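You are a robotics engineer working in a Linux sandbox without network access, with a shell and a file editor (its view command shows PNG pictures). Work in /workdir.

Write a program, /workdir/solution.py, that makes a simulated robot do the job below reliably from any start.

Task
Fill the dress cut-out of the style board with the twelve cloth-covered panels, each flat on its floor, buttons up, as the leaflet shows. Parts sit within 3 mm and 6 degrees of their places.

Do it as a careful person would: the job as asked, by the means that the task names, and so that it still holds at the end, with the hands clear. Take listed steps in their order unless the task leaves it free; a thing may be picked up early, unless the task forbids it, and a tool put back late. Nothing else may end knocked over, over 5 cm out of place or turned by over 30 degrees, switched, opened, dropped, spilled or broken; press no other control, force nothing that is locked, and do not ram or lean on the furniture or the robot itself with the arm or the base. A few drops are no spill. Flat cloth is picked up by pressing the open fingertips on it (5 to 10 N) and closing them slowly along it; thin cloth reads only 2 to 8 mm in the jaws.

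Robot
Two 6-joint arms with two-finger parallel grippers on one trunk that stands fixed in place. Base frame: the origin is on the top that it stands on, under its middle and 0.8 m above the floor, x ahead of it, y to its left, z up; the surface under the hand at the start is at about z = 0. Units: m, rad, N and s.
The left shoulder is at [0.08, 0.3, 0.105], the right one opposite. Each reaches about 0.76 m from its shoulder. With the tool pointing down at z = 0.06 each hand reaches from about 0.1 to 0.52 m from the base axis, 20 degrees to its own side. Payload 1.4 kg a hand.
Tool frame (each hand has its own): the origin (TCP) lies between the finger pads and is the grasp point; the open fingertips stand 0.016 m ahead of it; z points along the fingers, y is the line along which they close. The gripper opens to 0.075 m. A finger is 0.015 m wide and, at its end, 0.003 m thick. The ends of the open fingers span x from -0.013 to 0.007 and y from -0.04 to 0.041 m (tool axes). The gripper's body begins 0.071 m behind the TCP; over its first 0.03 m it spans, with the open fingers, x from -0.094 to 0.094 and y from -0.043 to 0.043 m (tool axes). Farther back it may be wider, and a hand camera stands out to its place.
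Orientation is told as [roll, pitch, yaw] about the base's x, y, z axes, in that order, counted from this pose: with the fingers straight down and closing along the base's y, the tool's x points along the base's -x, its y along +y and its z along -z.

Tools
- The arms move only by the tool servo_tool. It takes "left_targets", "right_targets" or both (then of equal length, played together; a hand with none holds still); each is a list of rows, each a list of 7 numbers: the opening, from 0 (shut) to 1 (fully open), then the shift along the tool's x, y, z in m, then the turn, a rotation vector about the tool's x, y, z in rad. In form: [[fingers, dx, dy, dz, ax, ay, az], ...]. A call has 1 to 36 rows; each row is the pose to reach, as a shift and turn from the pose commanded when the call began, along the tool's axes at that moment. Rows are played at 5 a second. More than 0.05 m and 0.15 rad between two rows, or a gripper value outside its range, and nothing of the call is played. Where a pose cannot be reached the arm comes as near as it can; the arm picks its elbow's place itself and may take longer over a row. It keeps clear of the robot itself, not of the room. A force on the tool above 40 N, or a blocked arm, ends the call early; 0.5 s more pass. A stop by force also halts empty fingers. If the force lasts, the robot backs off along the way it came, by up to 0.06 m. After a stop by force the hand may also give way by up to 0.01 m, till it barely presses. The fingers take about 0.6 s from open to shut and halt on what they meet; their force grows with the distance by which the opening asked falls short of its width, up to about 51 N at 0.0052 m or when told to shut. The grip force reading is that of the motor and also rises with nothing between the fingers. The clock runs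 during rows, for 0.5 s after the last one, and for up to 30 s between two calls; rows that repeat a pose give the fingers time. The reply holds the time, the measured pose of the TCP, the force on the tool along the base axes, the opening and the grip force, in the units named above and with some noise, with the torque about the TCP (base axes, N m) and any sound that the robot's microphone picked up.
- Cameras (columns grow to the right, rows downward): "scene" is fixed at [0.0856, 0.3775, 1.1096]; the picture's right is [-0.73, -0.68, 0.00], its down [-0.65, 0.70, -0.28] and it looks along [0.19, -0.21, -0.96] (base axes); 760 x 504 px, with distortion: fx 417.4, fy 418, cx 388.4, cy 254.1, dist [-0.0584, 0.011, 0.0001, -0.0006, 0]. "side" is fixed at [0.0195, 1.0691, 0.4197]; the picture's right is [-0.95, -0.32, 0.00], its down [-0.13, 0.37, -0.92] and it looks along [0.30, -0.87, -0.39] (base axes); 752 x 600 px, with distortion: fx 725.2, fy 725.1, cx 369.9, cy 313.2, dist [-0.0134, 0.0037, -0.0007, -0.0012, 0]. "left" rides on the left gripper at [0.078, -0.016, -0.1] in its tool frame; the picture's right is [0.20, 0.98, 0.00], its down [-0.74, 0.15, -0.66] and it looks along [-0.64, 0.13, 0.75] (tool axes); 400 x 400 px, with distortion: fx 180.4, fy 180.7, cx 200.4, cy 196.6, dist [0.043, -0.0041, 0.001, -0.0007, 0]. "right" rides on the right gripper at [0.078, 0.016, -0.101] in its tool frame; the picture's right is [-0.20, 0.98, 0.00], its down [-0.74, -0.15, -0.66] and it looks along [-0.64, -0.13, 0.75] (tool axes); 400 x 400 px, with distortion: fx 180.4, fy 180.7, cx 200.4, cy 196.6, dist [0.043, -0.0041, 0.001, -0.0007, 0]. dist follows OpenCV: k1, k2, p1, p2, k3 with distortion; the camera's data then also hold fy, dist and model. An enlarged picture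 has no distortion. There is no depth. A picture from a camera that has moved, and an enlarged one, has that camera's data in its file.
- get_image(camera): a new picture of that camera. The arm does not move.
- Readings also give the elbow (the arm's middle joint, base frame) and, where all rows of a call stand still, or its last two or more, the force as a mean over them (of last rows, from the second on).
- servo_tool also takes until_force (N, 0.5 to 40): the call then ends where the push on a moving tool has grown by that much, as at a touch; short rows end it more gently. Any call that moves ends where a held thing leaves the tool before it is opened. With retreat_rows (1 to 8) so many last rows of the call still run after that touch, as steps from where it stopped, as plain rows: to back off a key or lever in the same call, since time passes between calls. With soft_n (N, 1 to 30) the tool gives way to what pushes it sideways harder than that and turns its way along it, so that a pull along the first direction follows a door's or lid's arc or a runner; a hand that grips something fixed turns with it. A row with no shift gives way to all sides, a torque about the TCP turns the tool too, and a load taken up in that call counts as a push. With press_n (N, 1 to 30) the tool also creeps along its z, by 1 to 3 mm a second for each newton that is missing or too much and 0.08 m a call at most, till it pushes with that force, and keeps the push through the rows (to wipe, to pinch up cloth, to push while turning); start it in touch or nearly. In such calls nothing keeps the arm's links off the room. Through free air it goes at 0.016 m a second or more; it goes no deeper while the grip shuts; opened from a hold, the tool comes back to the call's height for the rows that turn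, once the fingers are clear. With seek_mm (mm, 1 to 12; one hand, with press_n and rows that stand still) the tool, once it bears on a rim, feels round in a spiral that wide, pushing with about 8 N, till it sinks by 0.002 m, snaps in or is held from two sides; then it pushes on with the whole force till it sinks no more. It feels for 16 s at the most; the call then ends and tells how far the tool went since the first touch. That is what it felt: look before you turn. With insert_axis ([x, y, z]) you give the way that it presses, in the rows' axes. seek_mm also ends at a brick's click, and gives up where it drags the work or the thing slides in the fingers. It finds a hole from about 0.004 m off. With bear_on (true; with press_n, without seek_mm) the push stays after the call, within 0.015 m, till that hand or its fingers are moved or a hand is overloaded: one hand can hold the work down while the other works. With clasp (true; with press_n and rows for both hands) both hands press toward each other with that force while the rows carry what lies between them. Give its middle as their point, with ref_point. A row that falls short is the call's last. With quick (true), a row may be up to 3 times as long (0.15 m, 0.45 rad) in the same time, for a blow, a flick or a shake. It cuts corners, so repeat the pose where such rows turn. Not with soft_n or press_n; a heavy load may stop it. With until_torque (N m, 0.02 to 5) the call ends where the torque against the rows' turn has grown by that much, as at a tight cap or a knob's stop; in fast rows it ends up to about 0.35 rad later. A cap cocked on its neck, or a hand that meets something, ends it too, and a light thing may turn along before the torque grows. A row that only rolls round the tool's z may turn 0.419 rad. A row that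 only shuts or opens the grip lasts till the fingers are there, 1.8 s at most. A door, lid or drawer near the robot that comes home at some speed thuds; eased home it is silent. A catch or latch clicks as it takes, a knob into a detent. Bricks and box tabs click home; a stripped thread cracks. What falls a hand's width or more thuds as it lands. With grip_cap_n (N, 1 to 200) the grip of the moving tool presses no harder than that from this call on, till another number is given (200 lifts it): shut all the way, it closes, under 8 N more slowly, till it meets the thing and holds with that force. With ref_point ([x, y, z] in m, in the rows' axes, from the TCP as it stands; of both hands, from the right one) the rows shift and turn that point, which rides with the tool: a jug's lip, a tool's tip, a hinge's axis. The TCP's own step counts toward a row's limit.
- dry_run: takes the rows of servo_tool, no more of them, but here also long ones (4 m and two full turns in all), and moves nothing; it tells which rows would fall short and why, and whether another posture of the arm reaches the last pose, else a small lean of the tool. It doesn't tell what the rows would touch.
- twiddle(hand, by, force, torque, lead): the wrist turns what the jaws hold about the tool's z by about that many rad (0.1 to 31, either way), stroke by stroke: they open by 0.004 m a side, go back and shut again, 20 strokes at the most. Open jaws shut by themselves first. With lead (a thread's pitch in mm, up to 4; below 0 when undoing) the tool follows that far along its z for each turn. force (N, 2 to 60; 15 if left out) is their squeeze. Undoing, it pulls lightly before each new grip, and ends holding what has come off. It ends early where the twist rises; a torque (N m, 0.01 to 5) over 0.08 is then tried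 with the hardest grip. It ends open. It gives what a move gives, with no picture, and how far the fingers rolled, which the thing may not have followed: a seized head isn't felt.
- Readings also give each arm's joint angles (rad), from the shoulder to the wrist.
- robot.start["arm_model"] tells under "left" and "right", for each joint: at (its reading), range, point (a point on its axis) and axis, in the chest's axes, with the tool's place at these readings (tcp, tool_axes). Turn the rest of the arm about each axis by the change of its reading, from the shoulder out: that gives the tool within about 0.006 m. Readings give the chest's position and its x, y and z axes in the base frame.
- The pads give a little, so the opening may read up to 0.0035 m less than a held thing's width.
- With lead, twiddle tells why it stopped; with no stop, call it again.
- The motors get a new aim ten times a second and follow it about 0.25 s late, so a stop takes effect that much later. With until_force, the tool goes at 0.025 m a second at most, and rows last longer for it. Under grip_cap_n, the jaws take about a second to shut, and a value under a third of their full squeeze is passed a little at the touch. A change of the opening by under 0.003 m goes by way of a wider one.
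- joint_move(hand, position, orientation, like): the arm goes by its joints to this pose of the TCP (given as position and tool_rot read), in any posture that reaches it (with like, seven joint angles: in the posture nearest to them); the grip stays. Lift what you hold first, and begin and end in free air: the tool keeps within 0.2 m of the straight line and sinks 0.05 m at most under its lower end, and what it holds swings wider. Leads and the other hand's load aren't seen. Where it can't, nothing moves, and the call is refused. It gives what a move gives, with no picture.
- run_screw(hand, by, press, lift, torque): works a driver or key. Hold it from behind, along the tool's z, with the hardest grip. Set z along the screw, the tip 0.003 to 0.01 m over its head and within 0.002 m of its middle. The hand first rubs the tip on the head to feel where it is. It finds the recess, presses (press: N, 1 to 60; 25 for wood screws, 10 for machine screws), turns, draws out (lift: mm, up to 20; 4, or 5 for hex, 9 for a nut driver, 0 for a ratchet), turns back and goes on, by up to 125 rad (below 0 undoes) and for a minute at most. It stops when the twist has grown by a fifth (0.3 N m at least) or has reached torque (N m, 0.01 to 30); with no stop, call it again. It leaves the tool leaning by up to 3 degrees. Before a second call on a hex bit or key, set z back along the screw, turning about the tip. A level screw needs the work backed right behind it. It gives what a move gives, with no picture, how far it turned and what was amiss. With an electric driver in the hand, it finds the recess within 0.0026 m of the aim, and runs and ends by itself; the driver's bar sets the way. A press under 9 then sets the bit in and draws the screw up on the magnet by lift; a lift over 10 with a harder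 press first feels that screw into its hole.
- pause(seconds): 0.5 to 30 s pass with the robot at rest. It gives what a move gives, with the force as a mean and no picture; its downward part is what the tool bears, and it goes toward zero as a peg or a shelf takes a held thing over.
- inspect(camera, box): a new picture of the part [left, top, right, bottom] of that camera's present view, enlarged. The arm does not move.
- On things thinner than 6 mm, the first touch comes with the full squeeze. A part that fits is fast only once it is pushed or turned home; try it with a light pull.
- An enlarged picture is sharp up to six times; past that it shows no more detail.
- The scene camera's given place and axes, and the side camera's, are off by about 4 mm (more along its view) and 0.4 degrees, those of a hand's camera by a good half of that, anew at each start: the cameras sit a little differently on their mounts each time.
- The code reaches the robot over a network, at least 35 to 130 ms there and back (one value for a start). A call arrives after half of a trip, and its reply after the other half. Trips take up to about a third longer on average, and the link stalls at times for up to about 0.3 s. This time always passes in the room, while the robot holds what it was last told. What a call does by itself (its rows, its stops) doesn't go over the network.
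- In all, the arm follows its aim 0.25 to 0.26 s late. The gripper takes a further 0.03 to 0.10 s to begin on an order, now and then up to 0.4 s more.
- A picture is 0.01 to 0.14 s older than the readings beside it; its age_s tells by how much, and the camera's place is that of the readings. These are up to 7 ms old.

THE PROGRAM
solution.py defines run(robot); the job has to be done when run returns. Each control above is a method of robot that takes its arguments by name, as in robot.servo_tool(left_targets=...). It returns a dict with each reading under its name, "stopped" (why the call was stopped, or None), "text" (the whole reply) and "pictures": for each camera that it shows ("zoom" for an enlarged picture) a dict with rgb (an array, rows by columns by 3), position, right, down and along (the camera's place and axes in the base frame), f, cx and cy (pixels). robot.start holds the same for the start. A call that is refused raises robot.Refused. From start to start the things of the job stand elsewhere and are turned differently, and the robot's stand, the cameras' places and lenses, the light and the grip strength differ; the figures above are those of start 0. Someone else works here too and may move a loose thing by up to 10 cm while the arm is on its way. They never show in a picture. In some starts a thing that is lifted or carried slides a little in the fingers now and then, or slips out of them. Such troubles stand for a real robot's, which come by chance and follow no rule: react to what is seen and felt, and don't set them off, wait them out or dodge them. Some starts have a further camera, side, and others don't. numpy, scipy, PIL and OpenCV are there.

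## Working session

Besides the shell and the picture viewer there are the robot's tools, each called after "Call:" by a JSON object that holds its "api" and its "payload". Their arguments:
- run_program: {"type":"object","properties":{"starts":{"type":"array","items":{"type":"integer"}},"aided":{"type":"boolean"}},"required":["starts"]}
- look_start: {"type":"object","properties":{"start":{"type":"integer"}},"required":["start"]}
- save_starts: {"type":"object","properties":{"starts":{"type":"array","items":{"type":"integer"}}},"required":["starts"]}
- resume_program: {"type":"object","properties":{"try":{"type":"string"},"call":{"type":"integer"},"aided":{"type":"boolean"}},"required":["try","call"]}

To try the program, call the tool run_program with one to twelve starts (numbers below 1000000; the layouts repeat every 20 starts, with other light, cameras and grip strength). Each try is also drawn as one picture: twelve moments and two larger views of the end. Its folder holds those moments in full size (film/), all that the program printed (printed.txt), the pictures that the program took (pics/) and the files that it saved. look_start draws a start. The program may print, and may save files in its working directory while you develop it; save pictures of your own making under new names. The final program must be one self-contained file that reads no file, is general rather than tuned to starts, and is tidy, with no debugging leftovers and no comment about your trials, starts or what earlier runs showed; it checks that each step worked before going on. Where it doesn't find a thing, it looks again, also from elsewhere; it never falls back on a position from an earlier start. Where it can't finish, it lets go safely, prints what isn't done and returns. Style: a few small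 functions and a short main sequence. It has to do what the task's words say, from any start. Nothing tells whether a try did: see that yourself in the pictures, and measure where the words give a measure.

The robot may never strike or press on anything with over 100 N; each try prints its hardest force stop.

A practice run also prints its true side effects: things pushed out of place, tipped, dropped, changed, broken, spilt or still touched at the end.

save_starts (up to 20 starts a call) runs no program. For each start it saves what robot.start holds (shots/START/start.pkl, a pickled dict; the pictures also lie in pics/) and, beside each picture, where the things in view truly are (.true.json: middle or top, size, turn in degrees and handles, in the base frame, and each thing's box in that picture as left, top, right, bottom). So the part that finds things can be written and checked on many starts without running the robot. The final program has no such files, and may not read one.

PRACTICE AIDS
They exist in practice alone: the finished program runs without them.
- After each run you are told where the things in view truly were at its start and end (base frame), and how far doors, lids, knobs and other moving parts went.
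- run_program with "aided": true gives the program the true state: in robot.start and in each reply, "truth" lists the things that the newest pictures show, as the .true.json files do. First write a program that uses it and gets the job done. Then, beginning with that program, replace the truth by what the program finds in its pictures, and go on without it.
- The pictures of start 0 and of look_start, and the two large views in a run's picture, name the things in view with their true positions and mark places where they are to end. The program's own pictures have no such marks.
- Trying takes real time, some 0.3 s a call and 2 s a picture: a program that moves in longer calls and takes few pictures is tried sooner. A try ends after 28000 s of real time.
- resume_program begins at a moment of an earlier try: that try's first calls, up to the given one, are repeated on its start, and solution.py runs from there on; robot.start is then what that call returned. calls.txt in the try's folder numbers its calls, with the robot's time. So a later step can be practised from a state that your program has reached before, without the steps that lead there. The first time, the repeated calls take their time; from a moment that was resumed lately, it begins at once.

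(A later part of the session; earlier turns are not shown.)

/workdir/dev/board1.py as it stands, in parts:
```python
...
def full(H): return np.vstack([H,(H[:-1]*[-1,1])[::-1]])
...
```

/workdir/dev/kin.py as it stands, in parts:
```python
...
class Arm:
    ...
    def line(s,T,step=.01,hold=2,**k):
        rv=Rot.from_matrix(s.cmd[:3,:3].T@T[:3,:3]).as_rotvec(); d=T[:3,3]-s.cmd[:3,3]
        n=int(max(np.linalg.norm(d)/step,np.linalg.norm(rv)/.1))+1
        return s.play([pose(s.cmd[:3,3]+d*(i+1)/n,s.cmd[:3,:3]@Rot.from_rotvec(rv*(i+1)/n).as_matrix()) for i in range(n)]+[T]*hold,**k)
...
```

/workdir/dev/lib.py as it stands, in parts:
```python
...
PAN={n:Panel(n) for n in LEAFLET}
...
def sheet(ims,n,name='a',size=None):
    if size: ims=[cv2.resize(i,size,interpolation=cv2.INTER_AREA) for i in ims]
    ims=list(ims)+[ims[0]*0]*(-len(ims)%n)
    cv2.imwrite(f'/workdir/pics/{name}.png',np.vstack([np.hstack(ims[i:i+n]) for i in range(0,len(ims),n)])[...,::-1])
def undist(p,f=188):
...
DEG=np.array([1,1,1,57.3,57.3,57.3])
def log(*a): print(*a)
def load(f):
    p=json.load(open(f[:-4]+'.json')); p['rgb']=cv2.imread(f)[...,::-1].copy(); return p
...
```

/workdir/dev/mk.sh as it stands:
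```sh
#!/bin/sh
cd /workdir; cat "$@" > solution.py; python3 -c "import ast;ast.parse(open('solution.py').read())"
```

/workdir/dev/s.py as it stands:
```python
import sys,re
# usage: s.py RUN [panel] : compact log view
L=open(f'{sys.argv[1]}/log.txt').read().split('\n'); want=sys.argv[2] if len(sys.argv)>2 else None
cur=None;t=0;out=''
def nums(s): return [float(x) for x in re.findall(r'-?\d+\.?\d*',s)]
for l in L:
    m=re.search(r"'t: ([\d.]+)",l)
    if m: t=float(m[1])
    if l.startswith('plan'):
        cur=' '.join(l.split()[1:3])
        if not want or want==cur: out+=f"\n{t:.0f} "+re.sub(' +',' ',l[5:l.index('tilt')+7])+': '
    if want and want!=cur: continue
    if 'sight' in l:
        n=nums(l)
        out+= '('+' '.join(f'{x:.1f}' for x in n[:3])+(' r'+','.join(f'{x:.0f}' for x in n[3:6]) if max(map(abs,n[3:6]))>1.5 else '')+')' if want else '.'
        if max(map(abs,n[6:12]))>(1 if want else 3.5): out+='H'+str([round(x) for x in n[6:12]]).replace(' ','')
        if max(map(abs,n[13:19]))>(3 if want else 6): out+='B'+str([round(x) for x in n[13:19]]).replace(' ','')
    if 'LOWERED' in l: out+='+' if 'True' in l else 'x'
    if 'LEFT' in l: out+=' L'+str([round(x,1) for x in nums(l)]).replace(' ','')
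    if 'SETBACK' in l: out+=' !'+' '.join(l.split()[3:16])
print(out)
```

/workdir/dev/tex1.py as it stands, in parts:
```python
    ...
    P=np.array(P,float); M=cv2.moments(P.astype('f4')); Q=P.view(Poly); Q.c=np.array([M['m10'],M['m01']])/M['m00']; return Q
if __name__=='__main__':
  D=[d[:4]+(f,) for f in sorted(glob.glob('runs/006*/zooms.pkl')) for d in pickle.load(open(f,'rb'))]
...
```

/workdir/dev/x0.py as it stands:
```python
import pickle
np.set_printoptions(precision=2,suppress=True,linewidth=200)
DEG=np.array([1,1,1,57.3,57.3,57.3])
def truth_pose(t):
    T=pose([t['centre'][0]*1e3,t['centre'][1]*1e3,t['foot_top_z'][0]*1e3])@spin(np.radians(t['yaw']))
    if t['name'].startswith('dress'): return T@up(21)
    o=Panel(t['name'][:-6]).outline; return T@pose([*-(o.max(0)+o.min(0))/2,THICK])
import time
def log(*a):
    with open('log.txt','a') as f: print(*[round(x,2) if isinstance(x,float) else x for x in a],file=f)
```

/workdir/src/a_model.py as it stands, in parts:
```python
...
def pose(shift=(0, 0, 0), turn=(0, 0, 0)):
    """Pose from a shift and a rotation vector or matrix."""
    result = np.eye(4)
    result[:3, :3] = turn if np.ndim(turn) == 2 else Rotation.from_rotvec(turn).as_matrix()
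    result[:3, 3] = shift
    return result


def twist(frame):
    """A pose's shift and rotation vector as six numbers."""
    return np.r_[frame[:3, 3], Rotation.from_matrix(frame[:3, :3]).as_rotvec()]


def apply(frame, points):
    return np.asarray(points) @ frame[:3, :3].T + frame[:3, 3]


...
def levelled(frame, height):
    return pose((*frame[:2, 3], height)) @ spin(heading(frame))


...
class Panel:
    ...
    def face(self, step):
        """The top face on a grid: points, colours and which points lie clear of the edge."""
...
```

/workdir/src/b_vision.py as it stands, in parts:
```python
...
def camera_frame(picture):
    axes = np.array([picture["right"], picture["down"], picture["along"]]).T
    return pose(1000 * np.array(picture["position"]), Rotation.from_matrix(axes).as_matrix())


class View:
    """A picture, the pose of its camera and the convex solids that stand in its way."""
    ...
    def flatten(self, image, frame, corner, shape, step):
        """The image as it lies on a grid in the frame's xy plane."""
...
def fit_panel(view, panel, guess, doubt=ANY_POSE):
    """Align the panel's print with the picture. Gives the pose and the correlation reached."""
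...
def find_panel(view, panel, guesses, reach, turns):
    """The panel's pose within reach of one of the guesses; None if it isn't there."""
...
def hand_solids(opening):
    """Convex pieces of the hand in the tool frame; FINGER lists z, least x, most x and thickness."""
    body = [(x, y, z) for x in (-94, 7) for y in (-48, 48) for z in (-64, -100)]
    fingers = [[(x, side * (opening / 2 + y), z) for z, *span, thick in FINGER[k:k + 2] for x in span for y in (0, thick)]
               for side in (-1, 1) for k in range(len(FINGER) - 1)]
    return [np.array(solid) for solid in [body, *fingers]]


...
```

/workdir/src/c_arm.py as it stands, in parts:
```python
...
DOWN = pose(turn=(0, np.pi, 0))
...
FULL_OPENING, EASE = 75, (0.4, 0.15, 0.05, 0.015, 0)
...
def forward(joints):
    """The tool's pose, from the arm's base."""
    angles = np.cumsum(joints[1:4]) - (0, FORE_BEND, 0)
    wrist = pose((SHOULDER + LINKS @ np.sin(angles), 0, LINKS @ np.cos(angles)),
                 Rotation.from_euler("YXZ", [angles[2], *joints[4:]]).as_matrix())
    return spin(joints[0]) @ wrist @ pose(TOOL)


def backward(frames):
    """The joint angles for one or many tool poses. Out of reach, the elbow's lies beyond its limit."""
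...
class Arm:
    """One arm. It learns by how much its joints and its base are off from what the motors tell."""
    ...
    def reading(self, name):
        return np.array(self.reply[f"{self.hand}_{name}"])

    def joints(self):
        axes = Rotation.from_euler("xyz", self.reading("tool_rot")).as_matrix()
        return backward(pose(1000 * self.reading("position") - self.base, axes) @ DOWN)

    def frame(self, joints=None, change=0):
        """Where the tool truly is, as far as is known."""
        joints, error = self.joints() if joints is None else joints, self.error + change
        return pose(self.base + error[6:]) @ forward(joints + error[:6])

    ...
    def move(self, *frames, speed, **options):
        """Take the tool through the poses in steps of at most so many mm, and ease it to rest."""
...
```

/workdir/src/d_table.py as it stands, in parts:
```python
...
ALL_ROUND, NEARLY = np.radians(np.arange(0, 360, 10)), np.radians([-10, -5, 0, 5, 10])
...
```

```bash
cd /workdir; f=runs/014_start100/log.txt; n=$(grep -n "LEFT orange peplum" $f | sed -n 2p | cut -d: -f1); sed -n "$((n-24)),$((n+22))p" $f | grep -v call | sed -e 's/  */ /g' -e 's/, /,/g' | cut -c1-260; sed -n "$((n-8)),$((n))p" $f | grep call | cut -c1-60
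```

```text
 rim False 0.99 [ 0.2 -0.1 -0.64 -0.02 0.02 0.05]
 by marks [ 0.06 -0.06 -0.22 0.13 -0.24 -0.01]
 both 0.99 [ 0.13 0.1 -0.26 0.01 -0.13 -0.02]
 sight [-1.63 -6.94 38.68 0.35 -0.19 0.07] held [ 0.1 0. -0.1 0. -0.1 -0.1] 0.98 board [ 0.3 0. -0.9 -0. -0.1 0. ]
 marks [('pink bodice',0.82,[0.4,0.3,-0.6,0.0,-0.1,0.0]),('yellow bodice',0.59,[1.4,1.4,-0.8,0.3,-1.3,-1.8]),('purple waistband',0.92,[-0.9,-1.4,1.4,2.8,0.8,0.7])]
 rim False 0.98 [ 0.24 0.01 -0.52 -0.02 0.1 -0.03]
 by marks [-0.79 -0.31 1.25 -0.87 0.15 -0.48]
 both 0.87 [-0.36 -0.37 0.57 -0.6 0.35 -0.22]
 sight [ 0.35 -0.66 7.39 0.47 -0.78 0.14] held [ 0. 0. -0. 0. -0. -0.] 0.98 board [-0.1 -0.4 0.1 -0.6 0.4 -0.2]
 marks [('pink bodice',0.83,[-0.1,-0.5,-0.1,-0.6,0.3,-0.3]),('yellow bodice',0,[0.0,0.0,0.0,-0.0,0.0,-0.0]),('purple waistband',0.92,[0.8,1.1,-1.0,-1.9,-0.1,-1.7])]
 rim False 0.98 [ 0.71 0.07 -0.5 -0.01 0.26 0.12]
 by marks [ 0.28 0.01 -0.49 -0.01 0.22 0.02]
 both 0.99 [ 0.04 0.09 -0.08 -0.02 0.03 -0. ]
 sight [ 0.42 0.14 -0.23 -0.61 -0.11 -0.06] held [-0.1 -0.1 0.1 -0.1 0.2 0.1] 0.98 board [ 0.7 0.2 -0.6 -0. 0.3 0.1]
 LOWERED orange peplum True
 find orange peplum 0.96
 marks [('pink bodice',0.83,[-0.1,0.1,0.2,-0.0,0.0,-0.1]),('yellow bodice',0.63,[1.8,2.2,-2.1,0.5,-0.1,0.0]),('purple waistband',0.93,[2.5,4.2,-4.6,-1.7,-2.5,-1.3])]
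 rim False 1.0 [-1.64 0.46 -0.28 0.12 0.07 0.25]
 by marks [ 2.41 1.84 -3.95 1.49 0.32 0.76]
 both 0.6 [ 0.87 3.54 -3.69 1.48 0.15 0.83]
 LEFT orange peplum [-0.22 -2.66 2.95 -1.83 -0.53 -0.82]
plan orange peplum left seat tilt 8 0.5 [-0.22 0.17 1.95 0.96 -0.02 0.02] [-0.23 0.16 1.95 0.96 -0.03 0.02]
 find orange peplum 0.96
 seen [ 0.02 -0.24 0.43 0.23 0.32 0.14] 28.42
 near [ 0.43 -0.05 -0.12 -0.4 -0.06 0.03] 0.99
 at [-0.36 0.48 0.5 -0.1 -0.25 -0.24]
 grip 13.5 50.9
 marks [('pink bodice',0,[0.0,0.0,0.0,0.0,0.0,0.0]),('purple waistband',0.94,[-1.3,6.9,-3.7,6.1,1.6,0.7])]
 rim False 0.99 [-1.36 0.17 0.06 -0.06 -0.08 0.21]
 sight [ 0.05 -3.23 56.2 -0.37 0.11 -0.29] held [-0.1 -0.4 0.5 -0.1 0. -0.7] 0.98 board [-1.4 0.2 0.1 -0.1 -0.1 0.2]
 marks [('pink bodice',0,[0.0,0.0,0.0,0.0,-0.0,-0.0]),('purple waistband',0.94,[-0.8,7.6,-3.5,4.2,3.1,2.2])]
 rim False 0.98 [ 0.25 0.26 -0.17 -0.03 -0.12 -0.09]
 by marks [ 0.63 7.73 -6.83 4.27 3.08 2.1 ]
 both 0.36 [ 0.38 9.43 -6.58 4.21 3.04 2.32]
 sight [ -6.63 -13.19 44.97 -4.6 -2.92 -2.32] held [ 0. 0. -0. -0. -0. -0.] 0.98 board [ 0.7 9.7 -6.8 4.2 2.9 2.2]
      call 2 dict_keys([]) ['t: 475.9', "left joints allow a
      call 11 dict_keys([]) ['t: 478.6', "left joints allow 
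```

```bash
cd /workdir; ls runs/007_start3 runs/008_start3 runs/009_start1 runs/010_start18 runs/013_start0 | tr '\n' ' '; echo; cat dev/x4.py; cat dev/x2.py | head -50; grep -m3 "joints allow" runs/014_start100/log.txt | cut -c1-400
```

```text
runs/007_start3: calls.txt film film.png pics printed.txt solution.py  runs/008_start3: calls.txt film film.png pics printed.txt solution.py zooms.pkl  runs/009_start1: calls.txt film film.png log.pkl pics printed.txt solution.py  runs/010_start18: calls.txt film film.png pics printed.txt solution.py  runs/013_start0: calls.txt film film.png log.pkl pics printed.txt solution.py 
import numpy as np, pickle
def run(robot):
    log=[]; z=0
    robot.joint_move(hand='left',position=[.38,.21,.13],orientation=[0,0,0])
    def call(tag,zs,**k):
        nonlocal z
        r=robot.servo_tool(left_targets=[[1,0,0,float(v)/1000,0,0,0] for v in zs],**k); z+=zs[-1]
        log.append((tag,np.array(r['left_position'])*1000-(380,210,130-z),np.array(r['left_force']),r['stopped']))
    for tag,zs,k in (('one',[20],{}),('four',[5,10,15,20],{}),('hold',[10,20,20,20,20],{}),('taper',[12,17,19,19.7,20],{}),('five',[5],{}),('sixty',[30,60],{}),('uf',[10,20],dict(until_force=35))):
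        for i in range(10):
            call(tag,np.array(zs)*(-1)**i,**k)
            if tag=='sixty': call('zero',[0]); call('tiny',[.1*(-1)**i])
    pickle.dump(log,open('log.pkl','wb'))
def run(robot):
    T={t['name']:t for t in robot.start['truth']}
    B=truth_pose(T['dress style board']); a=Arm(robot,'left'); a.opening=16
    rng=np.random.default_rng(0); out=[]
    H=pose((*B[:2,3]+(50,0),70))@spin(-.3)@pose(turn=(0,-.15,0))@DOWN
    a.move(H); a.move(H)
    v=a.look(WIDE); g=match_board(v,B,70,np.radians(np.arange(-12,13,3))); S,s=fit_board(v,g,ANY_POSE,reaches=(10,6,4,2,1,1)); print(s); a.learn(S,B); print(a.error*([57.3]*6+[1]*3))
    a.move(H)
    def meas():
        v=a.look(MEDIUM); S,s=fit_board(v,B,ANY_POSE,reaches=(6,4,2,1,1))
        return inv(S)@v.frame,v
    C,v=meas(); M=inv(v.frame)@a.frame()
    def qq(): return a.joints_for(B@meas()[0]@M)*1000
    q0=qq(); cmd=np.zeros(6)
    def trial(name,pats):
        nonlocal cmd
        X=[]
        for p in pats:
            if p is None: a.reply=robot.pause(seconds=2)
            else: q=a.joints(); a.play([q+np.array(k)/1000 for k in p]); cmd=cmd+p[-1]
            X.append(qq()-q0-cmd)
        print(name); print(np.array(X).T.round(1))
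    one=np.ones(6); d=np.array([5,5,6,8,8,20])
    trial('stairs',[[1.5*one]]*9+[[-1.5*one]]*12)
    trial('side2',[[k*d for k in (2,2,2,1.3,.6,0,0)]]*5+[None]*3)
    trial('side2slow',[[k*d for k in np.r_[2,2,np.linspace(2,0,12)]]]*4+[None]*2)
    trial('step',[[k*d for k in (3,3,3,0,0)]]*4+[None]*2)
    trial('fast',[[k*d for k in [4*(-1)**i*(1-i/20) for i in range(21)]]]*4+[None]*2)
    print(a.reply['text'])
      call 36 dict_keys([]) ['t: 8.4', "left joints allow a turn about the tool's z of: [2.094, -2.094]"] [-0.8  5.9  2.8]
      call 2 dict_keys([]) ['t: 9.4', "left joints allow a turn about the tool's z of: [2.094, -2.094]"] [ 0.9 -0.5 -1.8]
      call 27 dict_keys([]) ['t: 15.3', "right joints allow a turn about the tool's z of: [2.094, -2.094]"] [ 1.6 -0.8 -1.1]
```

```bash
cd /workdir; cat > dev/x5.py <<'E'
def run(robot):
    arms=[Arm(robot,h) for h in ('left','right')]; rng=np.random.default_rng(1); out=[]
    for k,(r,tilt) in enumerate(((190,.2),(300,.14),(420,.3))):
        for a in arms:
            a.opening=14; a.move(pose((*a.base[:2],0))@pose((r,0,85))@pose(turn=(0,-tilt,0))@DOWN,speed=30)
        at=np.zeros(3); R=(pose(turn=(0,-tilt,0))@DOWN)[:3,:3]
        for i in range(70):
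            kind=i%7
            new=at.copy()
            if kind in (0,3): new[2]=rng.uniform(5,12)
            if kind in (2,5): new[2]=at[2]-rng.uniform(5,10)
            if kind in (0,1,4): new[:2]=rng.uniform(-3,3,2)
            if kind==4: new[2]+=rng.uniform(-2,2)
            d=R.T@(new-at)/1000; at=new
            rows=[[14/75,*(d*(1-e)).tolist(),0,0,0] for e in EASE]
            rep=robot.servo_tool(left_targets=rows,right_targets=rows)
            for a in arms:
                a.reply=rep
                out.append((k,a.hand,kind,at.copy(),a.joints(),a.reading('joint angles'),a.reading('force'),a.reading('moment')))
    pickle.dump(out,open('log.pkl','wb'))
E
dev/mk.sh src/*.py dev/x0.py dev/x5.py
```

```text
(no output)
```

Call:
{"api": "run_program", "payload": {"starts": [109,118], "aided": true}}

```text
start 109: the program ran to its end; ended at 370 s after 218 calls; force stops 0; side effects: none; picture: runs/015_start109/film.png
truly, at the start (base frame, m): dress style board middle [0.382, 0.21, 0.011], turned -90.0 degrees; pink bodice panel middle [0.558, -0.219, 0.015], turned -61.0 degrees; yellow bodice panel middle [0.333, 0.599, 0.015], turned -57.0 degrees; green sleeve panel middle [0.381, -0.07, 0.024], turned -110.0 degrees; blue sleeve panel middle [0.383, 0.497, 0.024], turned -115.0 degrees; purple waistband panel middle [0.668, 0.553, 0.015], turned -79.0 degrees; orange peplum panel middle [0.424, -0.186, 0.015], turned -82.0 degrees; teal peplum panel middle [0.264, 0.417, 0.024], turned 146.0 degrees; blue gore panel middle [0.27, -0.081, 0.024], turned -100.0 degrees; red gore panel middle [0.474, 0.016, 0.024], turned 136.0 degrees; green gore panel middle [0.489, 0.406, 0.024], turned -85.0 degrees; yellow flounce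 panel middle [0.474, 0.498, 0.024], turned -5.0 degrees; pink flounce panel middle [0.269, 0.007, 0.024], turned 174.0 degrees; yellow tailor chalk middle [0.376, -0.312, 0.004], turned -70.0 degrees; pattern weight middle [0.38, -0.43, 0.02], turned -90.0 degrees; first panel board middle [0.382, 0.457, 0.007], turned -90.0 degrees
truly, at the end (base frame, m): dress style board middle [0.382, 0.21, 0.011], turned -90.0 degrees; pink bodice panel middle [0.558, -0.219, 0.015], turned -61.0 degrees; yellow bodice panel middle [0.333, 0.599, 0.015], turned -57.0 degrees; green sleeve panel middle [0.381, -0.07, 0.024], turned -110.0 degrees; blue sleeve panel middle [0.383, 0.497, 0.024], turned -115.0 degrees; purple waistband panel middle [0.668, 0.553, 0.015], turned -79.0 degrees; orange peplum panel middle [0.424, -0.186, 0.015], turned -82.0 degrees; teal peplum panel middle [0.264, 0.417, 0.024], turned 146.0 degrees; blue gore panel middle [0.27, -0.081, 0.024], turned -100.0 degrees; red gore panel middle [0.474, 0.016, 0.024], turned 136.0 degrees; green gore panel middle [0.489, 0.406, 0.024], turned -85.0 degrees; yellow flounce panel middle [0.474, 0.498, 0.024], turned -5.0 degrees; pink flounce panel middle [0.269, 0.007, 0.024], turned 174.0 degrees; yellow tailor chalk middle [0.376, -0.312, 0.004], turned -70.0 degrees; pattern weight middle [0.38, -0.43, 0.02], turned -90.0 degrees; first panel board middle [0.382, 0.457, 0.007], turned -90.0 degrees

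start 118: the program ran to its end; ended at 362 s after 218 calls; force stops 0; side effects: none; picture: runs/015_start118/film.png
truly, at the start (base frame, m): dress style board middle [0.332, 0.06, 0.011], turned -90.0 degrees; pink bodice panel middle [0.426, -0.142, 0.024], turned -84.0 degrees; yellow bodice panel middle [0.24, 0.26, 0.024], turned -98.0 degrees; green sleeve panel middle [0.333, -0.244, 0.024], turned 33.0 degrees; blue sleeve panel middle [0.333, 0.347, 0.024], turned -115.0 degrees; purple waistband panel middle [0.141, 0.234, 0.015], turned 59.0 degrees; orange peplum panel middle [0.48, -0.3, 0.015], turned -41.0 degrees; teal peplum panel middle [0.216, 0.448, 0.015], turned 146.0 degrees; blue gore panel middle [0.208, -0.243, 0.024], turned -176.0 degrees; red gore panel middle [0.325, -0.14, 0.024], turned -78.0 degrees; green gore panel middle [0.44, 0.256, 0.024], turned -85.0 degrees; yellow flounce panel middle [0.424, 0.348, 0.024], turned -5.0 degrees; pink flounce panel middle [0.228, -0.144, 0.024], turned 174.0 degrees; first panel board middle [0.332, 0.307, 0.007], turned -90.0 degrees; second panel board middle [0.332, -0.187, 0.007], turned -90.0 degrees; yellow tailor chalk middle [0.326, -0.462, 0.004], turned -70.0 degrees
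truly, at the end (base frame, m): dress style board middle [0.332, 0.06, 0.011], turned -90.0 degrees; pink bodice panel middle [0.426, -0.142, 0.024], turned -84.0 degrees; yellow bodice panel middle [0.24, 0.26, 0.024], turned -98.0 degrees; green sleeve panel middle [0.333, -0.244, 0.024], turned 33.0 degrees; blue sleeve panel middle [0.333, 0.347, 0.024], turned -115.0 degrees; purple waistband panel middle [0.141, 0.234, 0.015], turned 59.0 degrees; orange peplum panel middle [0.48, -0.3, 0.015], turned -41.0 degrees; teal peplum panel middle [0.216, 0.448, 0.015], turned 146.0 degrees; blue gore panel middle [0.208, -0.243, 0.024], turned -176.0 degrees; red gore panel middle [0.325, -0.14, 0.024], turned -78.0 degrees; green gore panel middle [0.44, 0.256, 0.024], turned -85.0 degrees; yellow flounce panel middle [0.424, 0.348, 0.024], turned -5.0 degrees; pink flounce panel middle [0.228, -0.144, 0.024], turned 174.0 degrees; first panel board middle [0.332, 0.307, 0.007], turned -90.0 degrees; second panel board middle [0.332, -0.187, 0.007], turned -90.0 degrees; yellow tailor chalk middle [0.326, -0.462, 0.004], turned -70.0 degrees
```

```bash
cd /workdir; cat > dev/t17.py <<'E'
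from lib import *
def plot(series,name='a',W=1400,Hh=130):
    im=np.full((Hh*len(series),W,3),255,'u1')
    for i,(t,ys) in enumerate(series):
        lo,hi=min(map(np.min,ys)),max(map(np.max,ys))
        cv2.putText(im,f'{t} [{lo:.1f},{hi:.1f}]',(3,i*Hh+12),0,.45,(0,0,0)); cv2.line(im,(0,i*Hh),(W,i*Hh),(150,150,150))
        for y,c in zip(ys,((255,0,0),(0,0,255),(0,150,0))):
            p=np.int32(np.c_[np.linspace(5,W-5,len(y)),(i+1)*Hh-4-(y-lo)/(hi-lo+1e-9)*(Hh-20)])
            cv2.polylines(im,[p],False,c,1,cv2.LINE_AA); [cv2.circle(im,tuple(map(int,q)),2,c,-1) for q in p]
    cv2.imwrite(f'pics/{name}.png',im)
def data(run,k,h):
    D=[d for d in pickle.load(open(f'runs/{run}/log.pkl','rb')) if d[0]==k and d[1]==h]
    at=np.array([d[3] for d in D]); q=np.array([d[4] for d in D]); F0=forward(q.mean(0))
    c=np.array([backward(pose(a-at.mean(0))@F0) for a in at])
    return 1e3*(c-q.mean(0)),1e3*(q-q.mean(0)),q.mean(0),D
if __name__=='__main__':
  for run in ('015_start109','015_start118'):
    for h in ('left','right'):
        for k in range(3):
            c,q,q0,D=data(run,k,h); o=[]
            for j in range(6):
                best=[]
                for d in np.arange(0,15,.25):
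                    y=[q[0,j]]
                    for x in c[1:,j]: y.append(np.clip(y[-1],x-d,x+d))
                    best.append(((q[:,j]-y).std(),d))
                o.append((best[0][0],*min(best)))
            P=np.array([forward(d[4])[:3,3]-d[3] for d in D])
            print(run[-3:],h[0],k,' '.join(f'{a:.1f}>{b:.1f}(d{d:.1f})' for a,b,d in o),P.std(0))
  c,q,q0,D=data('015_start109',0,'left')
  plot([(f'j{j+1}',[c[:,j],q[:,j]]) for j in range(6)])
E
python3 dev/t17.py
```

```text
109 l 0 1.8>1.7(d0.8) 1.7>1.2(d1.5) 3.2>2.0(d2.5) 6.4>1.7(d6.8) 1.2>0.7(d1.2) 4.8>1.6(d7.0) [1.06 0.36 0.8 ]
109 l 1 1.2>1.0(d0.8) 3.0>1.3(d3.8) 2.9>1.6(d2.5) 6.3>1.4(d6.5) 1.0>0.8(d1.0) 4.2>1.0(d6.2) [0.99 0.44 1.12]
109 l 2 1.1>0.9(d0.8) 3.7>1.2(d4.2) 3.6>2.5(d2.8) 7.1>1.8(d7.8) 1.0>0.3(d1.2) 3.6>0.7(d5.8) [1.13 0.45 1.57]
109 r 0 1.6>1.5(d0.5) 1.8>1.5(d1.2) 3.5>2.2(d2.8) 7.3>1.8(d7.5) 1.8>0.9(d3.0) 5.5>1.9(d9.0) [1.23 0.41 0.86]
109 r 1 1.5>1.4(d0.8) 3.1>1.5(d3.8) 3.4>2.2(d2.8) 7.0>2.1(d7.0) 1.1>1.0(d1.5) 4.5>1.0(d8.5) [1.22 0.49 1.09]
109 r 2 0.9>0.8(d0.5) 3.9>1.5(d4.2) 4.1>2.7(d3.2) 7.9>1.7(d8.5) 1.3>0.4(d2.8) 3.9>0.6(d9.0) [1.27 0.38 1.43]
118 l 0 1.8>1.6(d0.8) 1.8>1.6(d0.8) 3.3>1.9(d3.0) 8.7>1.8(d9.2) 1.5>1.0(d1.8) 6.6>1.3(d9.2) [1.61 0.43 0.76]
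118 l 1 1.2>1.0(d0.8) 2.9>1.8(d2.8) 3.2>2.6(d1.8) 8.0>2.2(d8.2) 0.9>0.5(d2.5) 4.7>0.8(d8.8) [1.6 0.4 1.1]
118 l 2 1.1>0.9(d0.8) 3.5>1.6(d3.8) 3.7>2.6(d2.8) 8.8>1.8(d9.8) 1.6>0.6(d2.0) 4.2>0.8(d6.0) [1.55 0.46 1.48]
118 r 0 2.0>1.8(d0.8) 2.0>1.4(d1.8) 3.5>2.0(d3.0) 8.3>1.6(d8.8) 1.8>0.8(d3.2) 5.0>1.7(d6.2) [1.41 0.45 0.91]
118 r 1 1.3>1.0(d0.8) 3.2>1.4(d4.0) 3.2>2.2(d2.5) 7.5>2.1(d7.8) 0.6>0.2(d1.0) 4.1>1.0(d7.5) [1.35 0.43 1.18]
118 r 2 1.1>0.7(d0.8) 3.8>1.3(d4.0) 3.3>2.4(d2.2) 8.2>1.7(d9.0) 1.4>0.7(d2.0) 3.6>0.7(d5.8) [1.54 0.42 1.55]
```

View /workdir/pics/a.png

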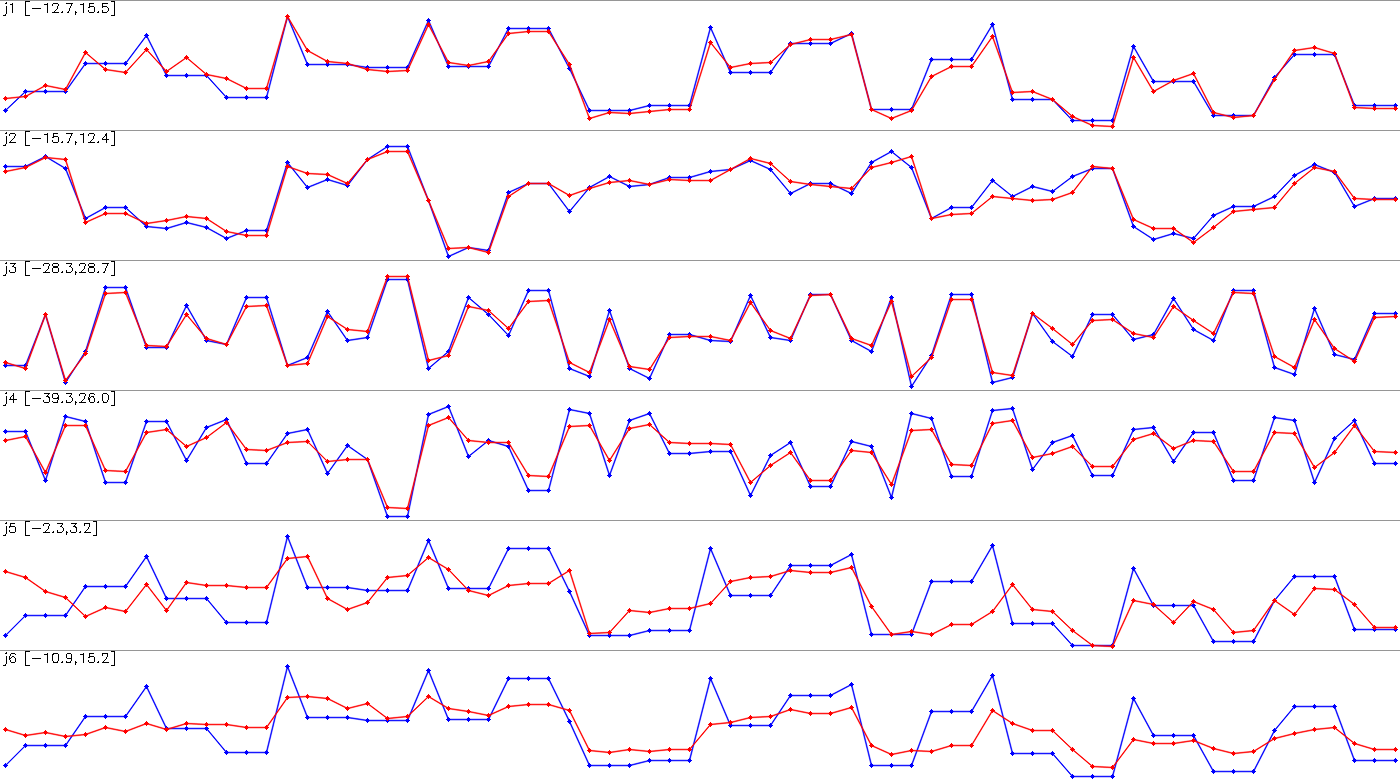

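```bash
cd /workdir; cat >> dev/lib.py <<'E'
def zooms(run):
    F=sorted(glob.glob(f'/workdir/runs/{run}/pics/*zoom.png'),key=lambda f:int(f.split('/')[-1].split('_')[0]))
    T=[float(l.split()[1]) for l in open(f'/workdir/runs/{run}/calls.txt') if 'inspect' in l]
    return list(zip(T,F))
E
cat > dev/v5.py <<'E'
from lib import *
Z=zooms(sys.argv[1]); print(len(Z),Z[-1]); F=[(t,f) for t,f in Z if float(sys.argv[2])<=t<=float(sys.argv[3])]; F=F[::int(sys.argv[4]) if len(sys.argv)>4 else 1][:12]
sheet([cv2.putText(cv2.resize(load(f)['rgb'],(360,360)),f"{t} {f.split('/')[-1][:-9]}",(3,15),0,.5,(0,255,255)) for t,f in F],min(4,len(F)))
E
python3 dev/v5.py 014_start118 363 413; ls runs/014_start118/pics/*zoom.png | wc -l; grep -c inspect runs/014_start118/calls.txt
```

```text
574 (2557.9, '/workdir/runs/014_start118/pics/1398_zoom.png')
574
574
```

View /workdir/pics/a.png

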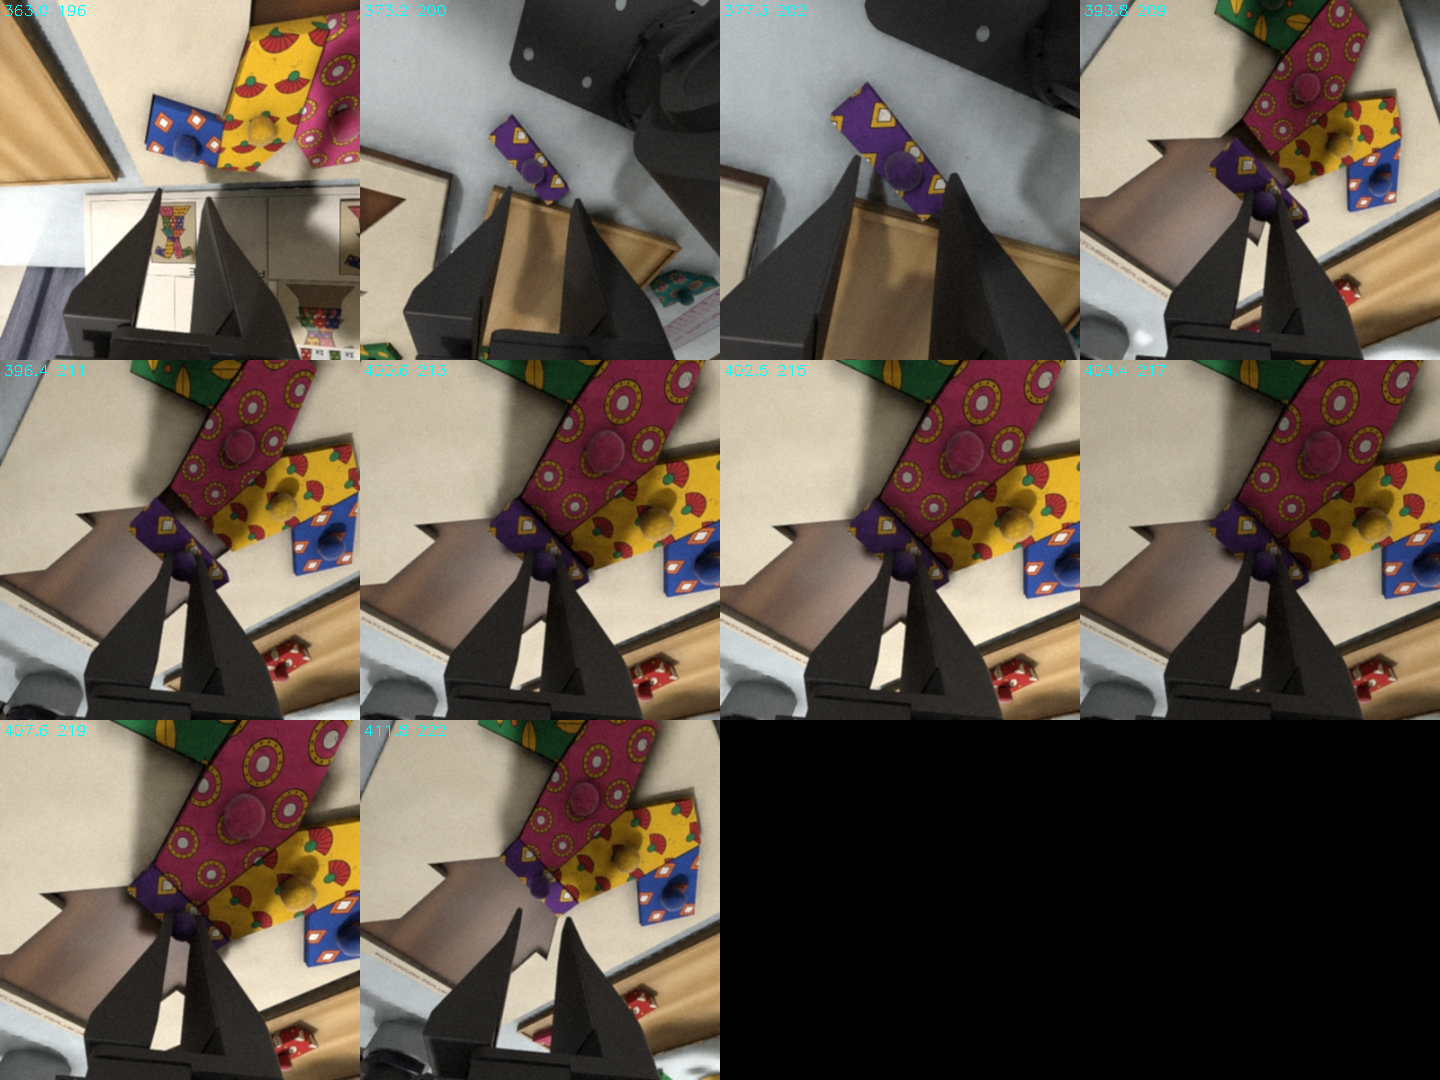

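```bash
cd /workdir; cat > dev/t18.py <<'E'
from lib import *
import re
def arm_for(run,h):
    st=pickle.load(open('shots/0/start.pkl','rb')); 
    class R: start=st
    a=Arm(R,h); E=[np.array([float(x) for x in re.findall(r'-?\d+\.?\d*',l)]) for l in open(f'runs/{run}/log.txt') if l.startswith('error')]
    a.error=E[2 if h=='right' else -1]/([57.3]*6+[1]*3); return a
def view_of(a,p,w):
    q=backward(pose(-a.base)@camera_frame(p)@inv(a.mount)); a.joints=lambda:q; tool=a.frame()
    return View(p,tool@a.mount,[apply(tool,s) for s in hand_solids(w)]),tool
if __name__=='__main__':
  log=lambda *a:0
  ims=[]; P=PAN['purple waistband']
  for run,t0 in (('014_start118',363),('014_start100',341),('014_start118',412)):
    a=arm_for(run,'left')
    for t,f in [z for z in zooms(run) if z[0]>t0+1][:2]:
        v,tool=view_of(a,load(f),36)
        g=levelled(tool,24); F=find_panel(v,P,[g],36,ALL_ROUND); print(twist(inv(levelled(F,0))@F)*DEG)
        F,s=fit_panel(v,P,levelled(F,F[2,3]),(5,5,5,.001,.001,.1)); print(F[2,3],s)
        pts,model,inner=P.face(.25)
        im=v.flatten(v.rgb,F,pts[0,0]-4,np.add(inner.shape,32),.25); ims.append(np.clip(im*1.6,0,255).astype('u1'))
        m=np.pad(model,((16,16),(16,16),(0,0))).astype('u1'); e=cv2.Canny(m,100,200)>0; o=ims[-1].copy(); o[e]=(0,255,255); ims.append(o)
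  sheet([cv2.resize(i,None,fx=1.3,fy=1.3) for i in ims],4)
E
python3 dev/t18.py
```

```text
   find purple waistband 0.9519779032440141
[ 0.   -0.   14.94  7.46 -3.11  0.2 ]
17.975116775787285 0.9489453434944153
   find purple waistband 0.978368883043089
[ 0.    0.   16.38  2.65 -1.58  0.04]
17.737811321013506 0.9818557500839233
   find purple waistband 0.9569155165804588
[-0.   -0.   24.19 -5.04  0.35  0.02]
23.59436650442489 0.9607227444648743
   find purple waistband 0.9498485994067423
[-0.   -0.   23.46 -2.75  0.8   0.02]
23.44436567809499 0.9730721116065979
   find purple waistband 0.9207289145659622
[ 0.    0.   29.65 -5.27 -1.77 -0.08]
30.78096530746815 0.9307053685188293
   find purple waistband 0.9697545119775844
[ 0.    0.   29.89 -1.92 -0.96 -0.02]
30.467017981315713 0.9744357466697693
```

View /workdir/pics/a.png

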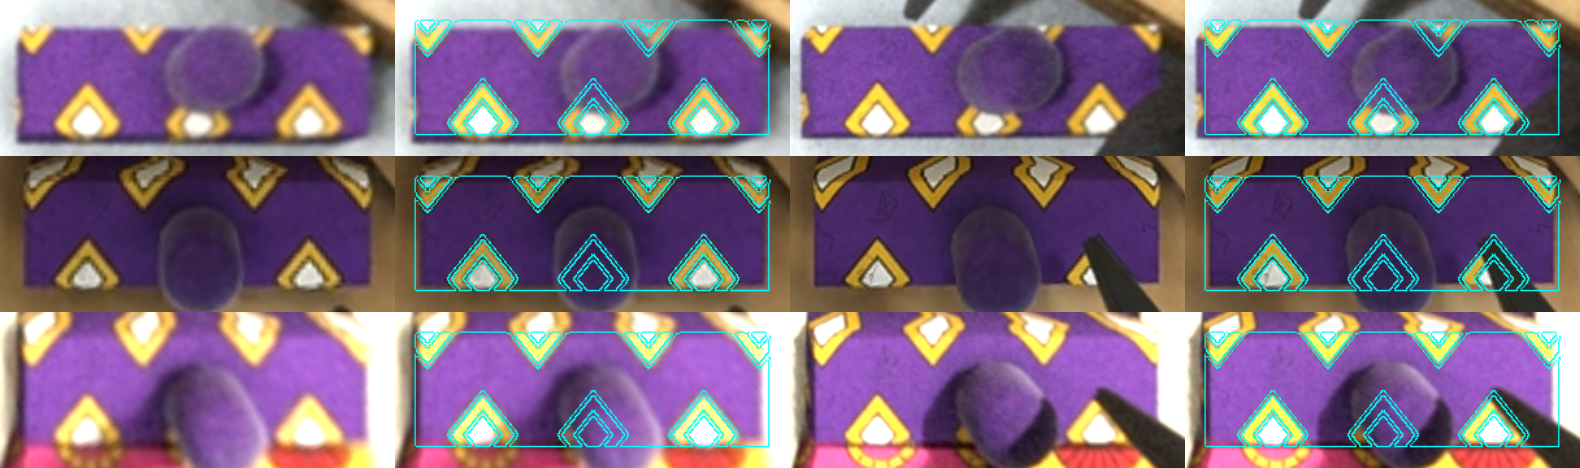

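```bash
cd /workdir; python3 dev/s.py runs/014_start103 | sed -E 's/B\[[^]]*\]/B/g' | cut -c1-170 | head -24; grep -E "^loose purple|^error|^calib" runs/014_start109/log.txt | sed 's/  */ /g'; cat dev/t12.py
```

```text
158 pink bodice left seat tilt 16: .....+ L[-0.5,0.1,0.6,0.3,0.1,-0.1]
196 yellow bodice left seat tilt 0 : .....+ L[0.2,0.3,0.7,0.1,0.5,-0.3]
238 green sleeve right [ 95. -55.] tilt 16: .H[-1,0,1,0,1,-4].. L[165.5,-157.5,5.7,-0.6,0.9,-39.2]
287 green sleeve left seat tilt 8 : .....+ L[0.9,0.1,0.8,-2.2,-1.5,0.0]
342 blue sleeve left seat tilt 8 : .....x.+ L[0.5,-0.1,-0.3,0.1,1.2,0.7]
391 purple waistband left seat tilt 0 : ......+ L[0.9,0.6,0.8,-9.8,0.0,0.1]
435 purple waistband left seat tilt 8 : .H[0,0,0,4,-1,1].....x.+ L[1.1,2.1,-1.2,-8.9,-0.3,-0.3]
473 orange peplum right [ 95. -55.] tilt 28: .... L[122.1,-52.0,6.7,-0.2,0.0,10.0]
524 orange peplum left seat tilt 0 : .....x.+ L[-0.8,-1.1,2.5,-0.6,0.2,0.3]
575 orange peplum left seat tilt 0 : ..B.B.B.B.B !the left arm stopped: stopped in row 3 (left hand): the force on
628 orange peplum left seat tilt 0 : ..B..B....x.x.x.x.B.B.B.B !the left arm stopped: stopped in row 17 (left hand): the force on
745 orange peplum left seat tilt 0 : .B..B......x.Bx.Bx.x.B..B.B.B.B...x.+ L[1.6,0.1,0.9,-3.3,0.1,-3.2]
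858 teal peplum left seat tilt 0 : ......x.x.x.x.........x.x.x.x.......x.B+ L[-2.8,0.5,-0.3,-1.0,-0.5,1.2]
970 blue gore left seat tilt 8 : .......x.x.x.x......x.+ L[0.8,-5.8,3.2,-4.9,-2.3,0.9]
1050 blue gore left seat tilt 0 : .B.B.B.H[0,1,0,4,-1,1]B.B.B.Bx.Bx.Bx.Bx.B.B.B.B.B.B.B.B.Bx.Bx.Bx.Bx.B.B.B.B.B.B.B.Bx.Bx.Bx.Bx !it doesn't go in
1184 blue gore left seat tilt 0 : .B.B.B.B.B.B.Bx.Bx.Bx.Bx.B.B.B.B.Bx.Bx.Bx.Bx.B.B.B.B.Bx.Bx.Bx.Bx !it doesn't go in
1314 blue gore left seat tilt 0 : .B.B.B.B.B.B.Bx.Bx.Bx.Bx.B.B.B.B.B.B.Bx.Bx.Bx.Bx.B.B.B.B.B.B.Bx.Bx.Bx.Bx !it doesn't go in
1450 blue gore left seat tilt 0 : .B.B.B.B.B.B.Bx.Bx.Bx.Bx.B.B.B.B.B.B.Bx.Bx.Bx.Bx.....x.x.x.x !it doesn't go in
1585 blue gore left seat tilt 0 : .H[0,-1,0,-1,-2,-4]B.B.B.B.B.Bx.Bx.Bx.Bx......x.x.x.x.....x.x.x.x !it doesn't go in
1713 blue gore left seat tilt 0 : .H[0,-4,0,-2,-1,-5]B.B.....x.Bx.Bx.Bx......x.x.x.x.......x.x.x.x !it doesn't go in
1838 green gore left seat tilt 0 : ..B..B..B..x.x.x.+ L[20.9,5.3,-27.5,17.7,8.0,8.4]
1907 green gore left seat tilt 0 : .B......x.x.x.x !the board doesn't show
1977 green gore left seat tilt 0 : .. !the board doesn't show
loose purple waistband [671.37 553.85 -10.25 1.34 4.43 -77.88] 4.28
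calib [-1.98 0.81 3.74 0.89 -0.27 -1.06]
error [-0.01 0.06 0.08 0.04 -1.22 -0.61 4.85 -5.14 -1.49]
calib [ 0.94 0.29 -0.46 -0.01 -0.09 -0.08]
error [ 0.01 0.05 0.09 0.01 -1.24 -0.6 5.01 -5.02 -1.47]
calib [-1.61 1.04 0.56 0.19 0.23 -0.07]
error [ 0.1 0.05 0.11 0.08 -1.23 -0.5 5.65 -5.55 -1.25]
calib [ 3.73 -4.07 1.78 0.06 -2.15 -2.81]
error [ 0.05 0.12 0.1 0.55 -2.42 -2.25 4.76 -8.49 -0.69]
calib [ 0.51 1.89 -0.69 0.14 -0.21 -0.09]
error [-0. 0.09 0.07 0.7 -2.51 -2.35 4.54 -8.51 -0.7 ]
calib [-1.89 -1.15 -0.24 0.04 0.05 0.23]
error [-0.12 -0.01 0.1 0.79 -2.49 -2.4 5.75 -8.55 -1.01]
from lib import *
import lib
L=[]
lib.log=lambda *a:L.append(a)
rng=np.random.default_rng(int(sys.argv[1]))
for s in range(20):
    class R: start=pickle.load(open(f'shots/{s}/start.pkl','rb'))
    t=Table(R); T=truths(s); t.board=truth_pose(T['dress style board']); t.leaflet=t.board@pose((0,185,-21)); out=[]; t0=time.time()
    if int(sys.argv[1]):
        for a in t.arms:
            F=a.frame(); a.error[:6]=rng.normal(0,1,6)*[.005,.005,.02,0,0,0]+rng.uniform(-1,1,6)*[0,0,0,.08,.05,.07]; a.error[6:]=(F-a.frame())[:3,3]
    for p in t.panels:
        if p.name+' panel' in T: p.loose=truth_pose(T[p.name+' panel'])
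    for p in t.panels:
        w=''
        while p.loose is not None:
            try: a,g,pl=plan(t,p)
            except Setback: w+='FAIL'+str(p.loose[:2,3]); break
            w+=a.hand[0].upper()+str(L[-1][5])+(f'({L[-1][6]:.0f})' if L[-1][6]>12 else '')
            p.loose=None if pl is p.seat else t.board@pl
        p.laid=p.seat; out.append(w or '?')
    print(s,t.board[:2,3],' '.join(out),round(time.time()-t0,1))
```

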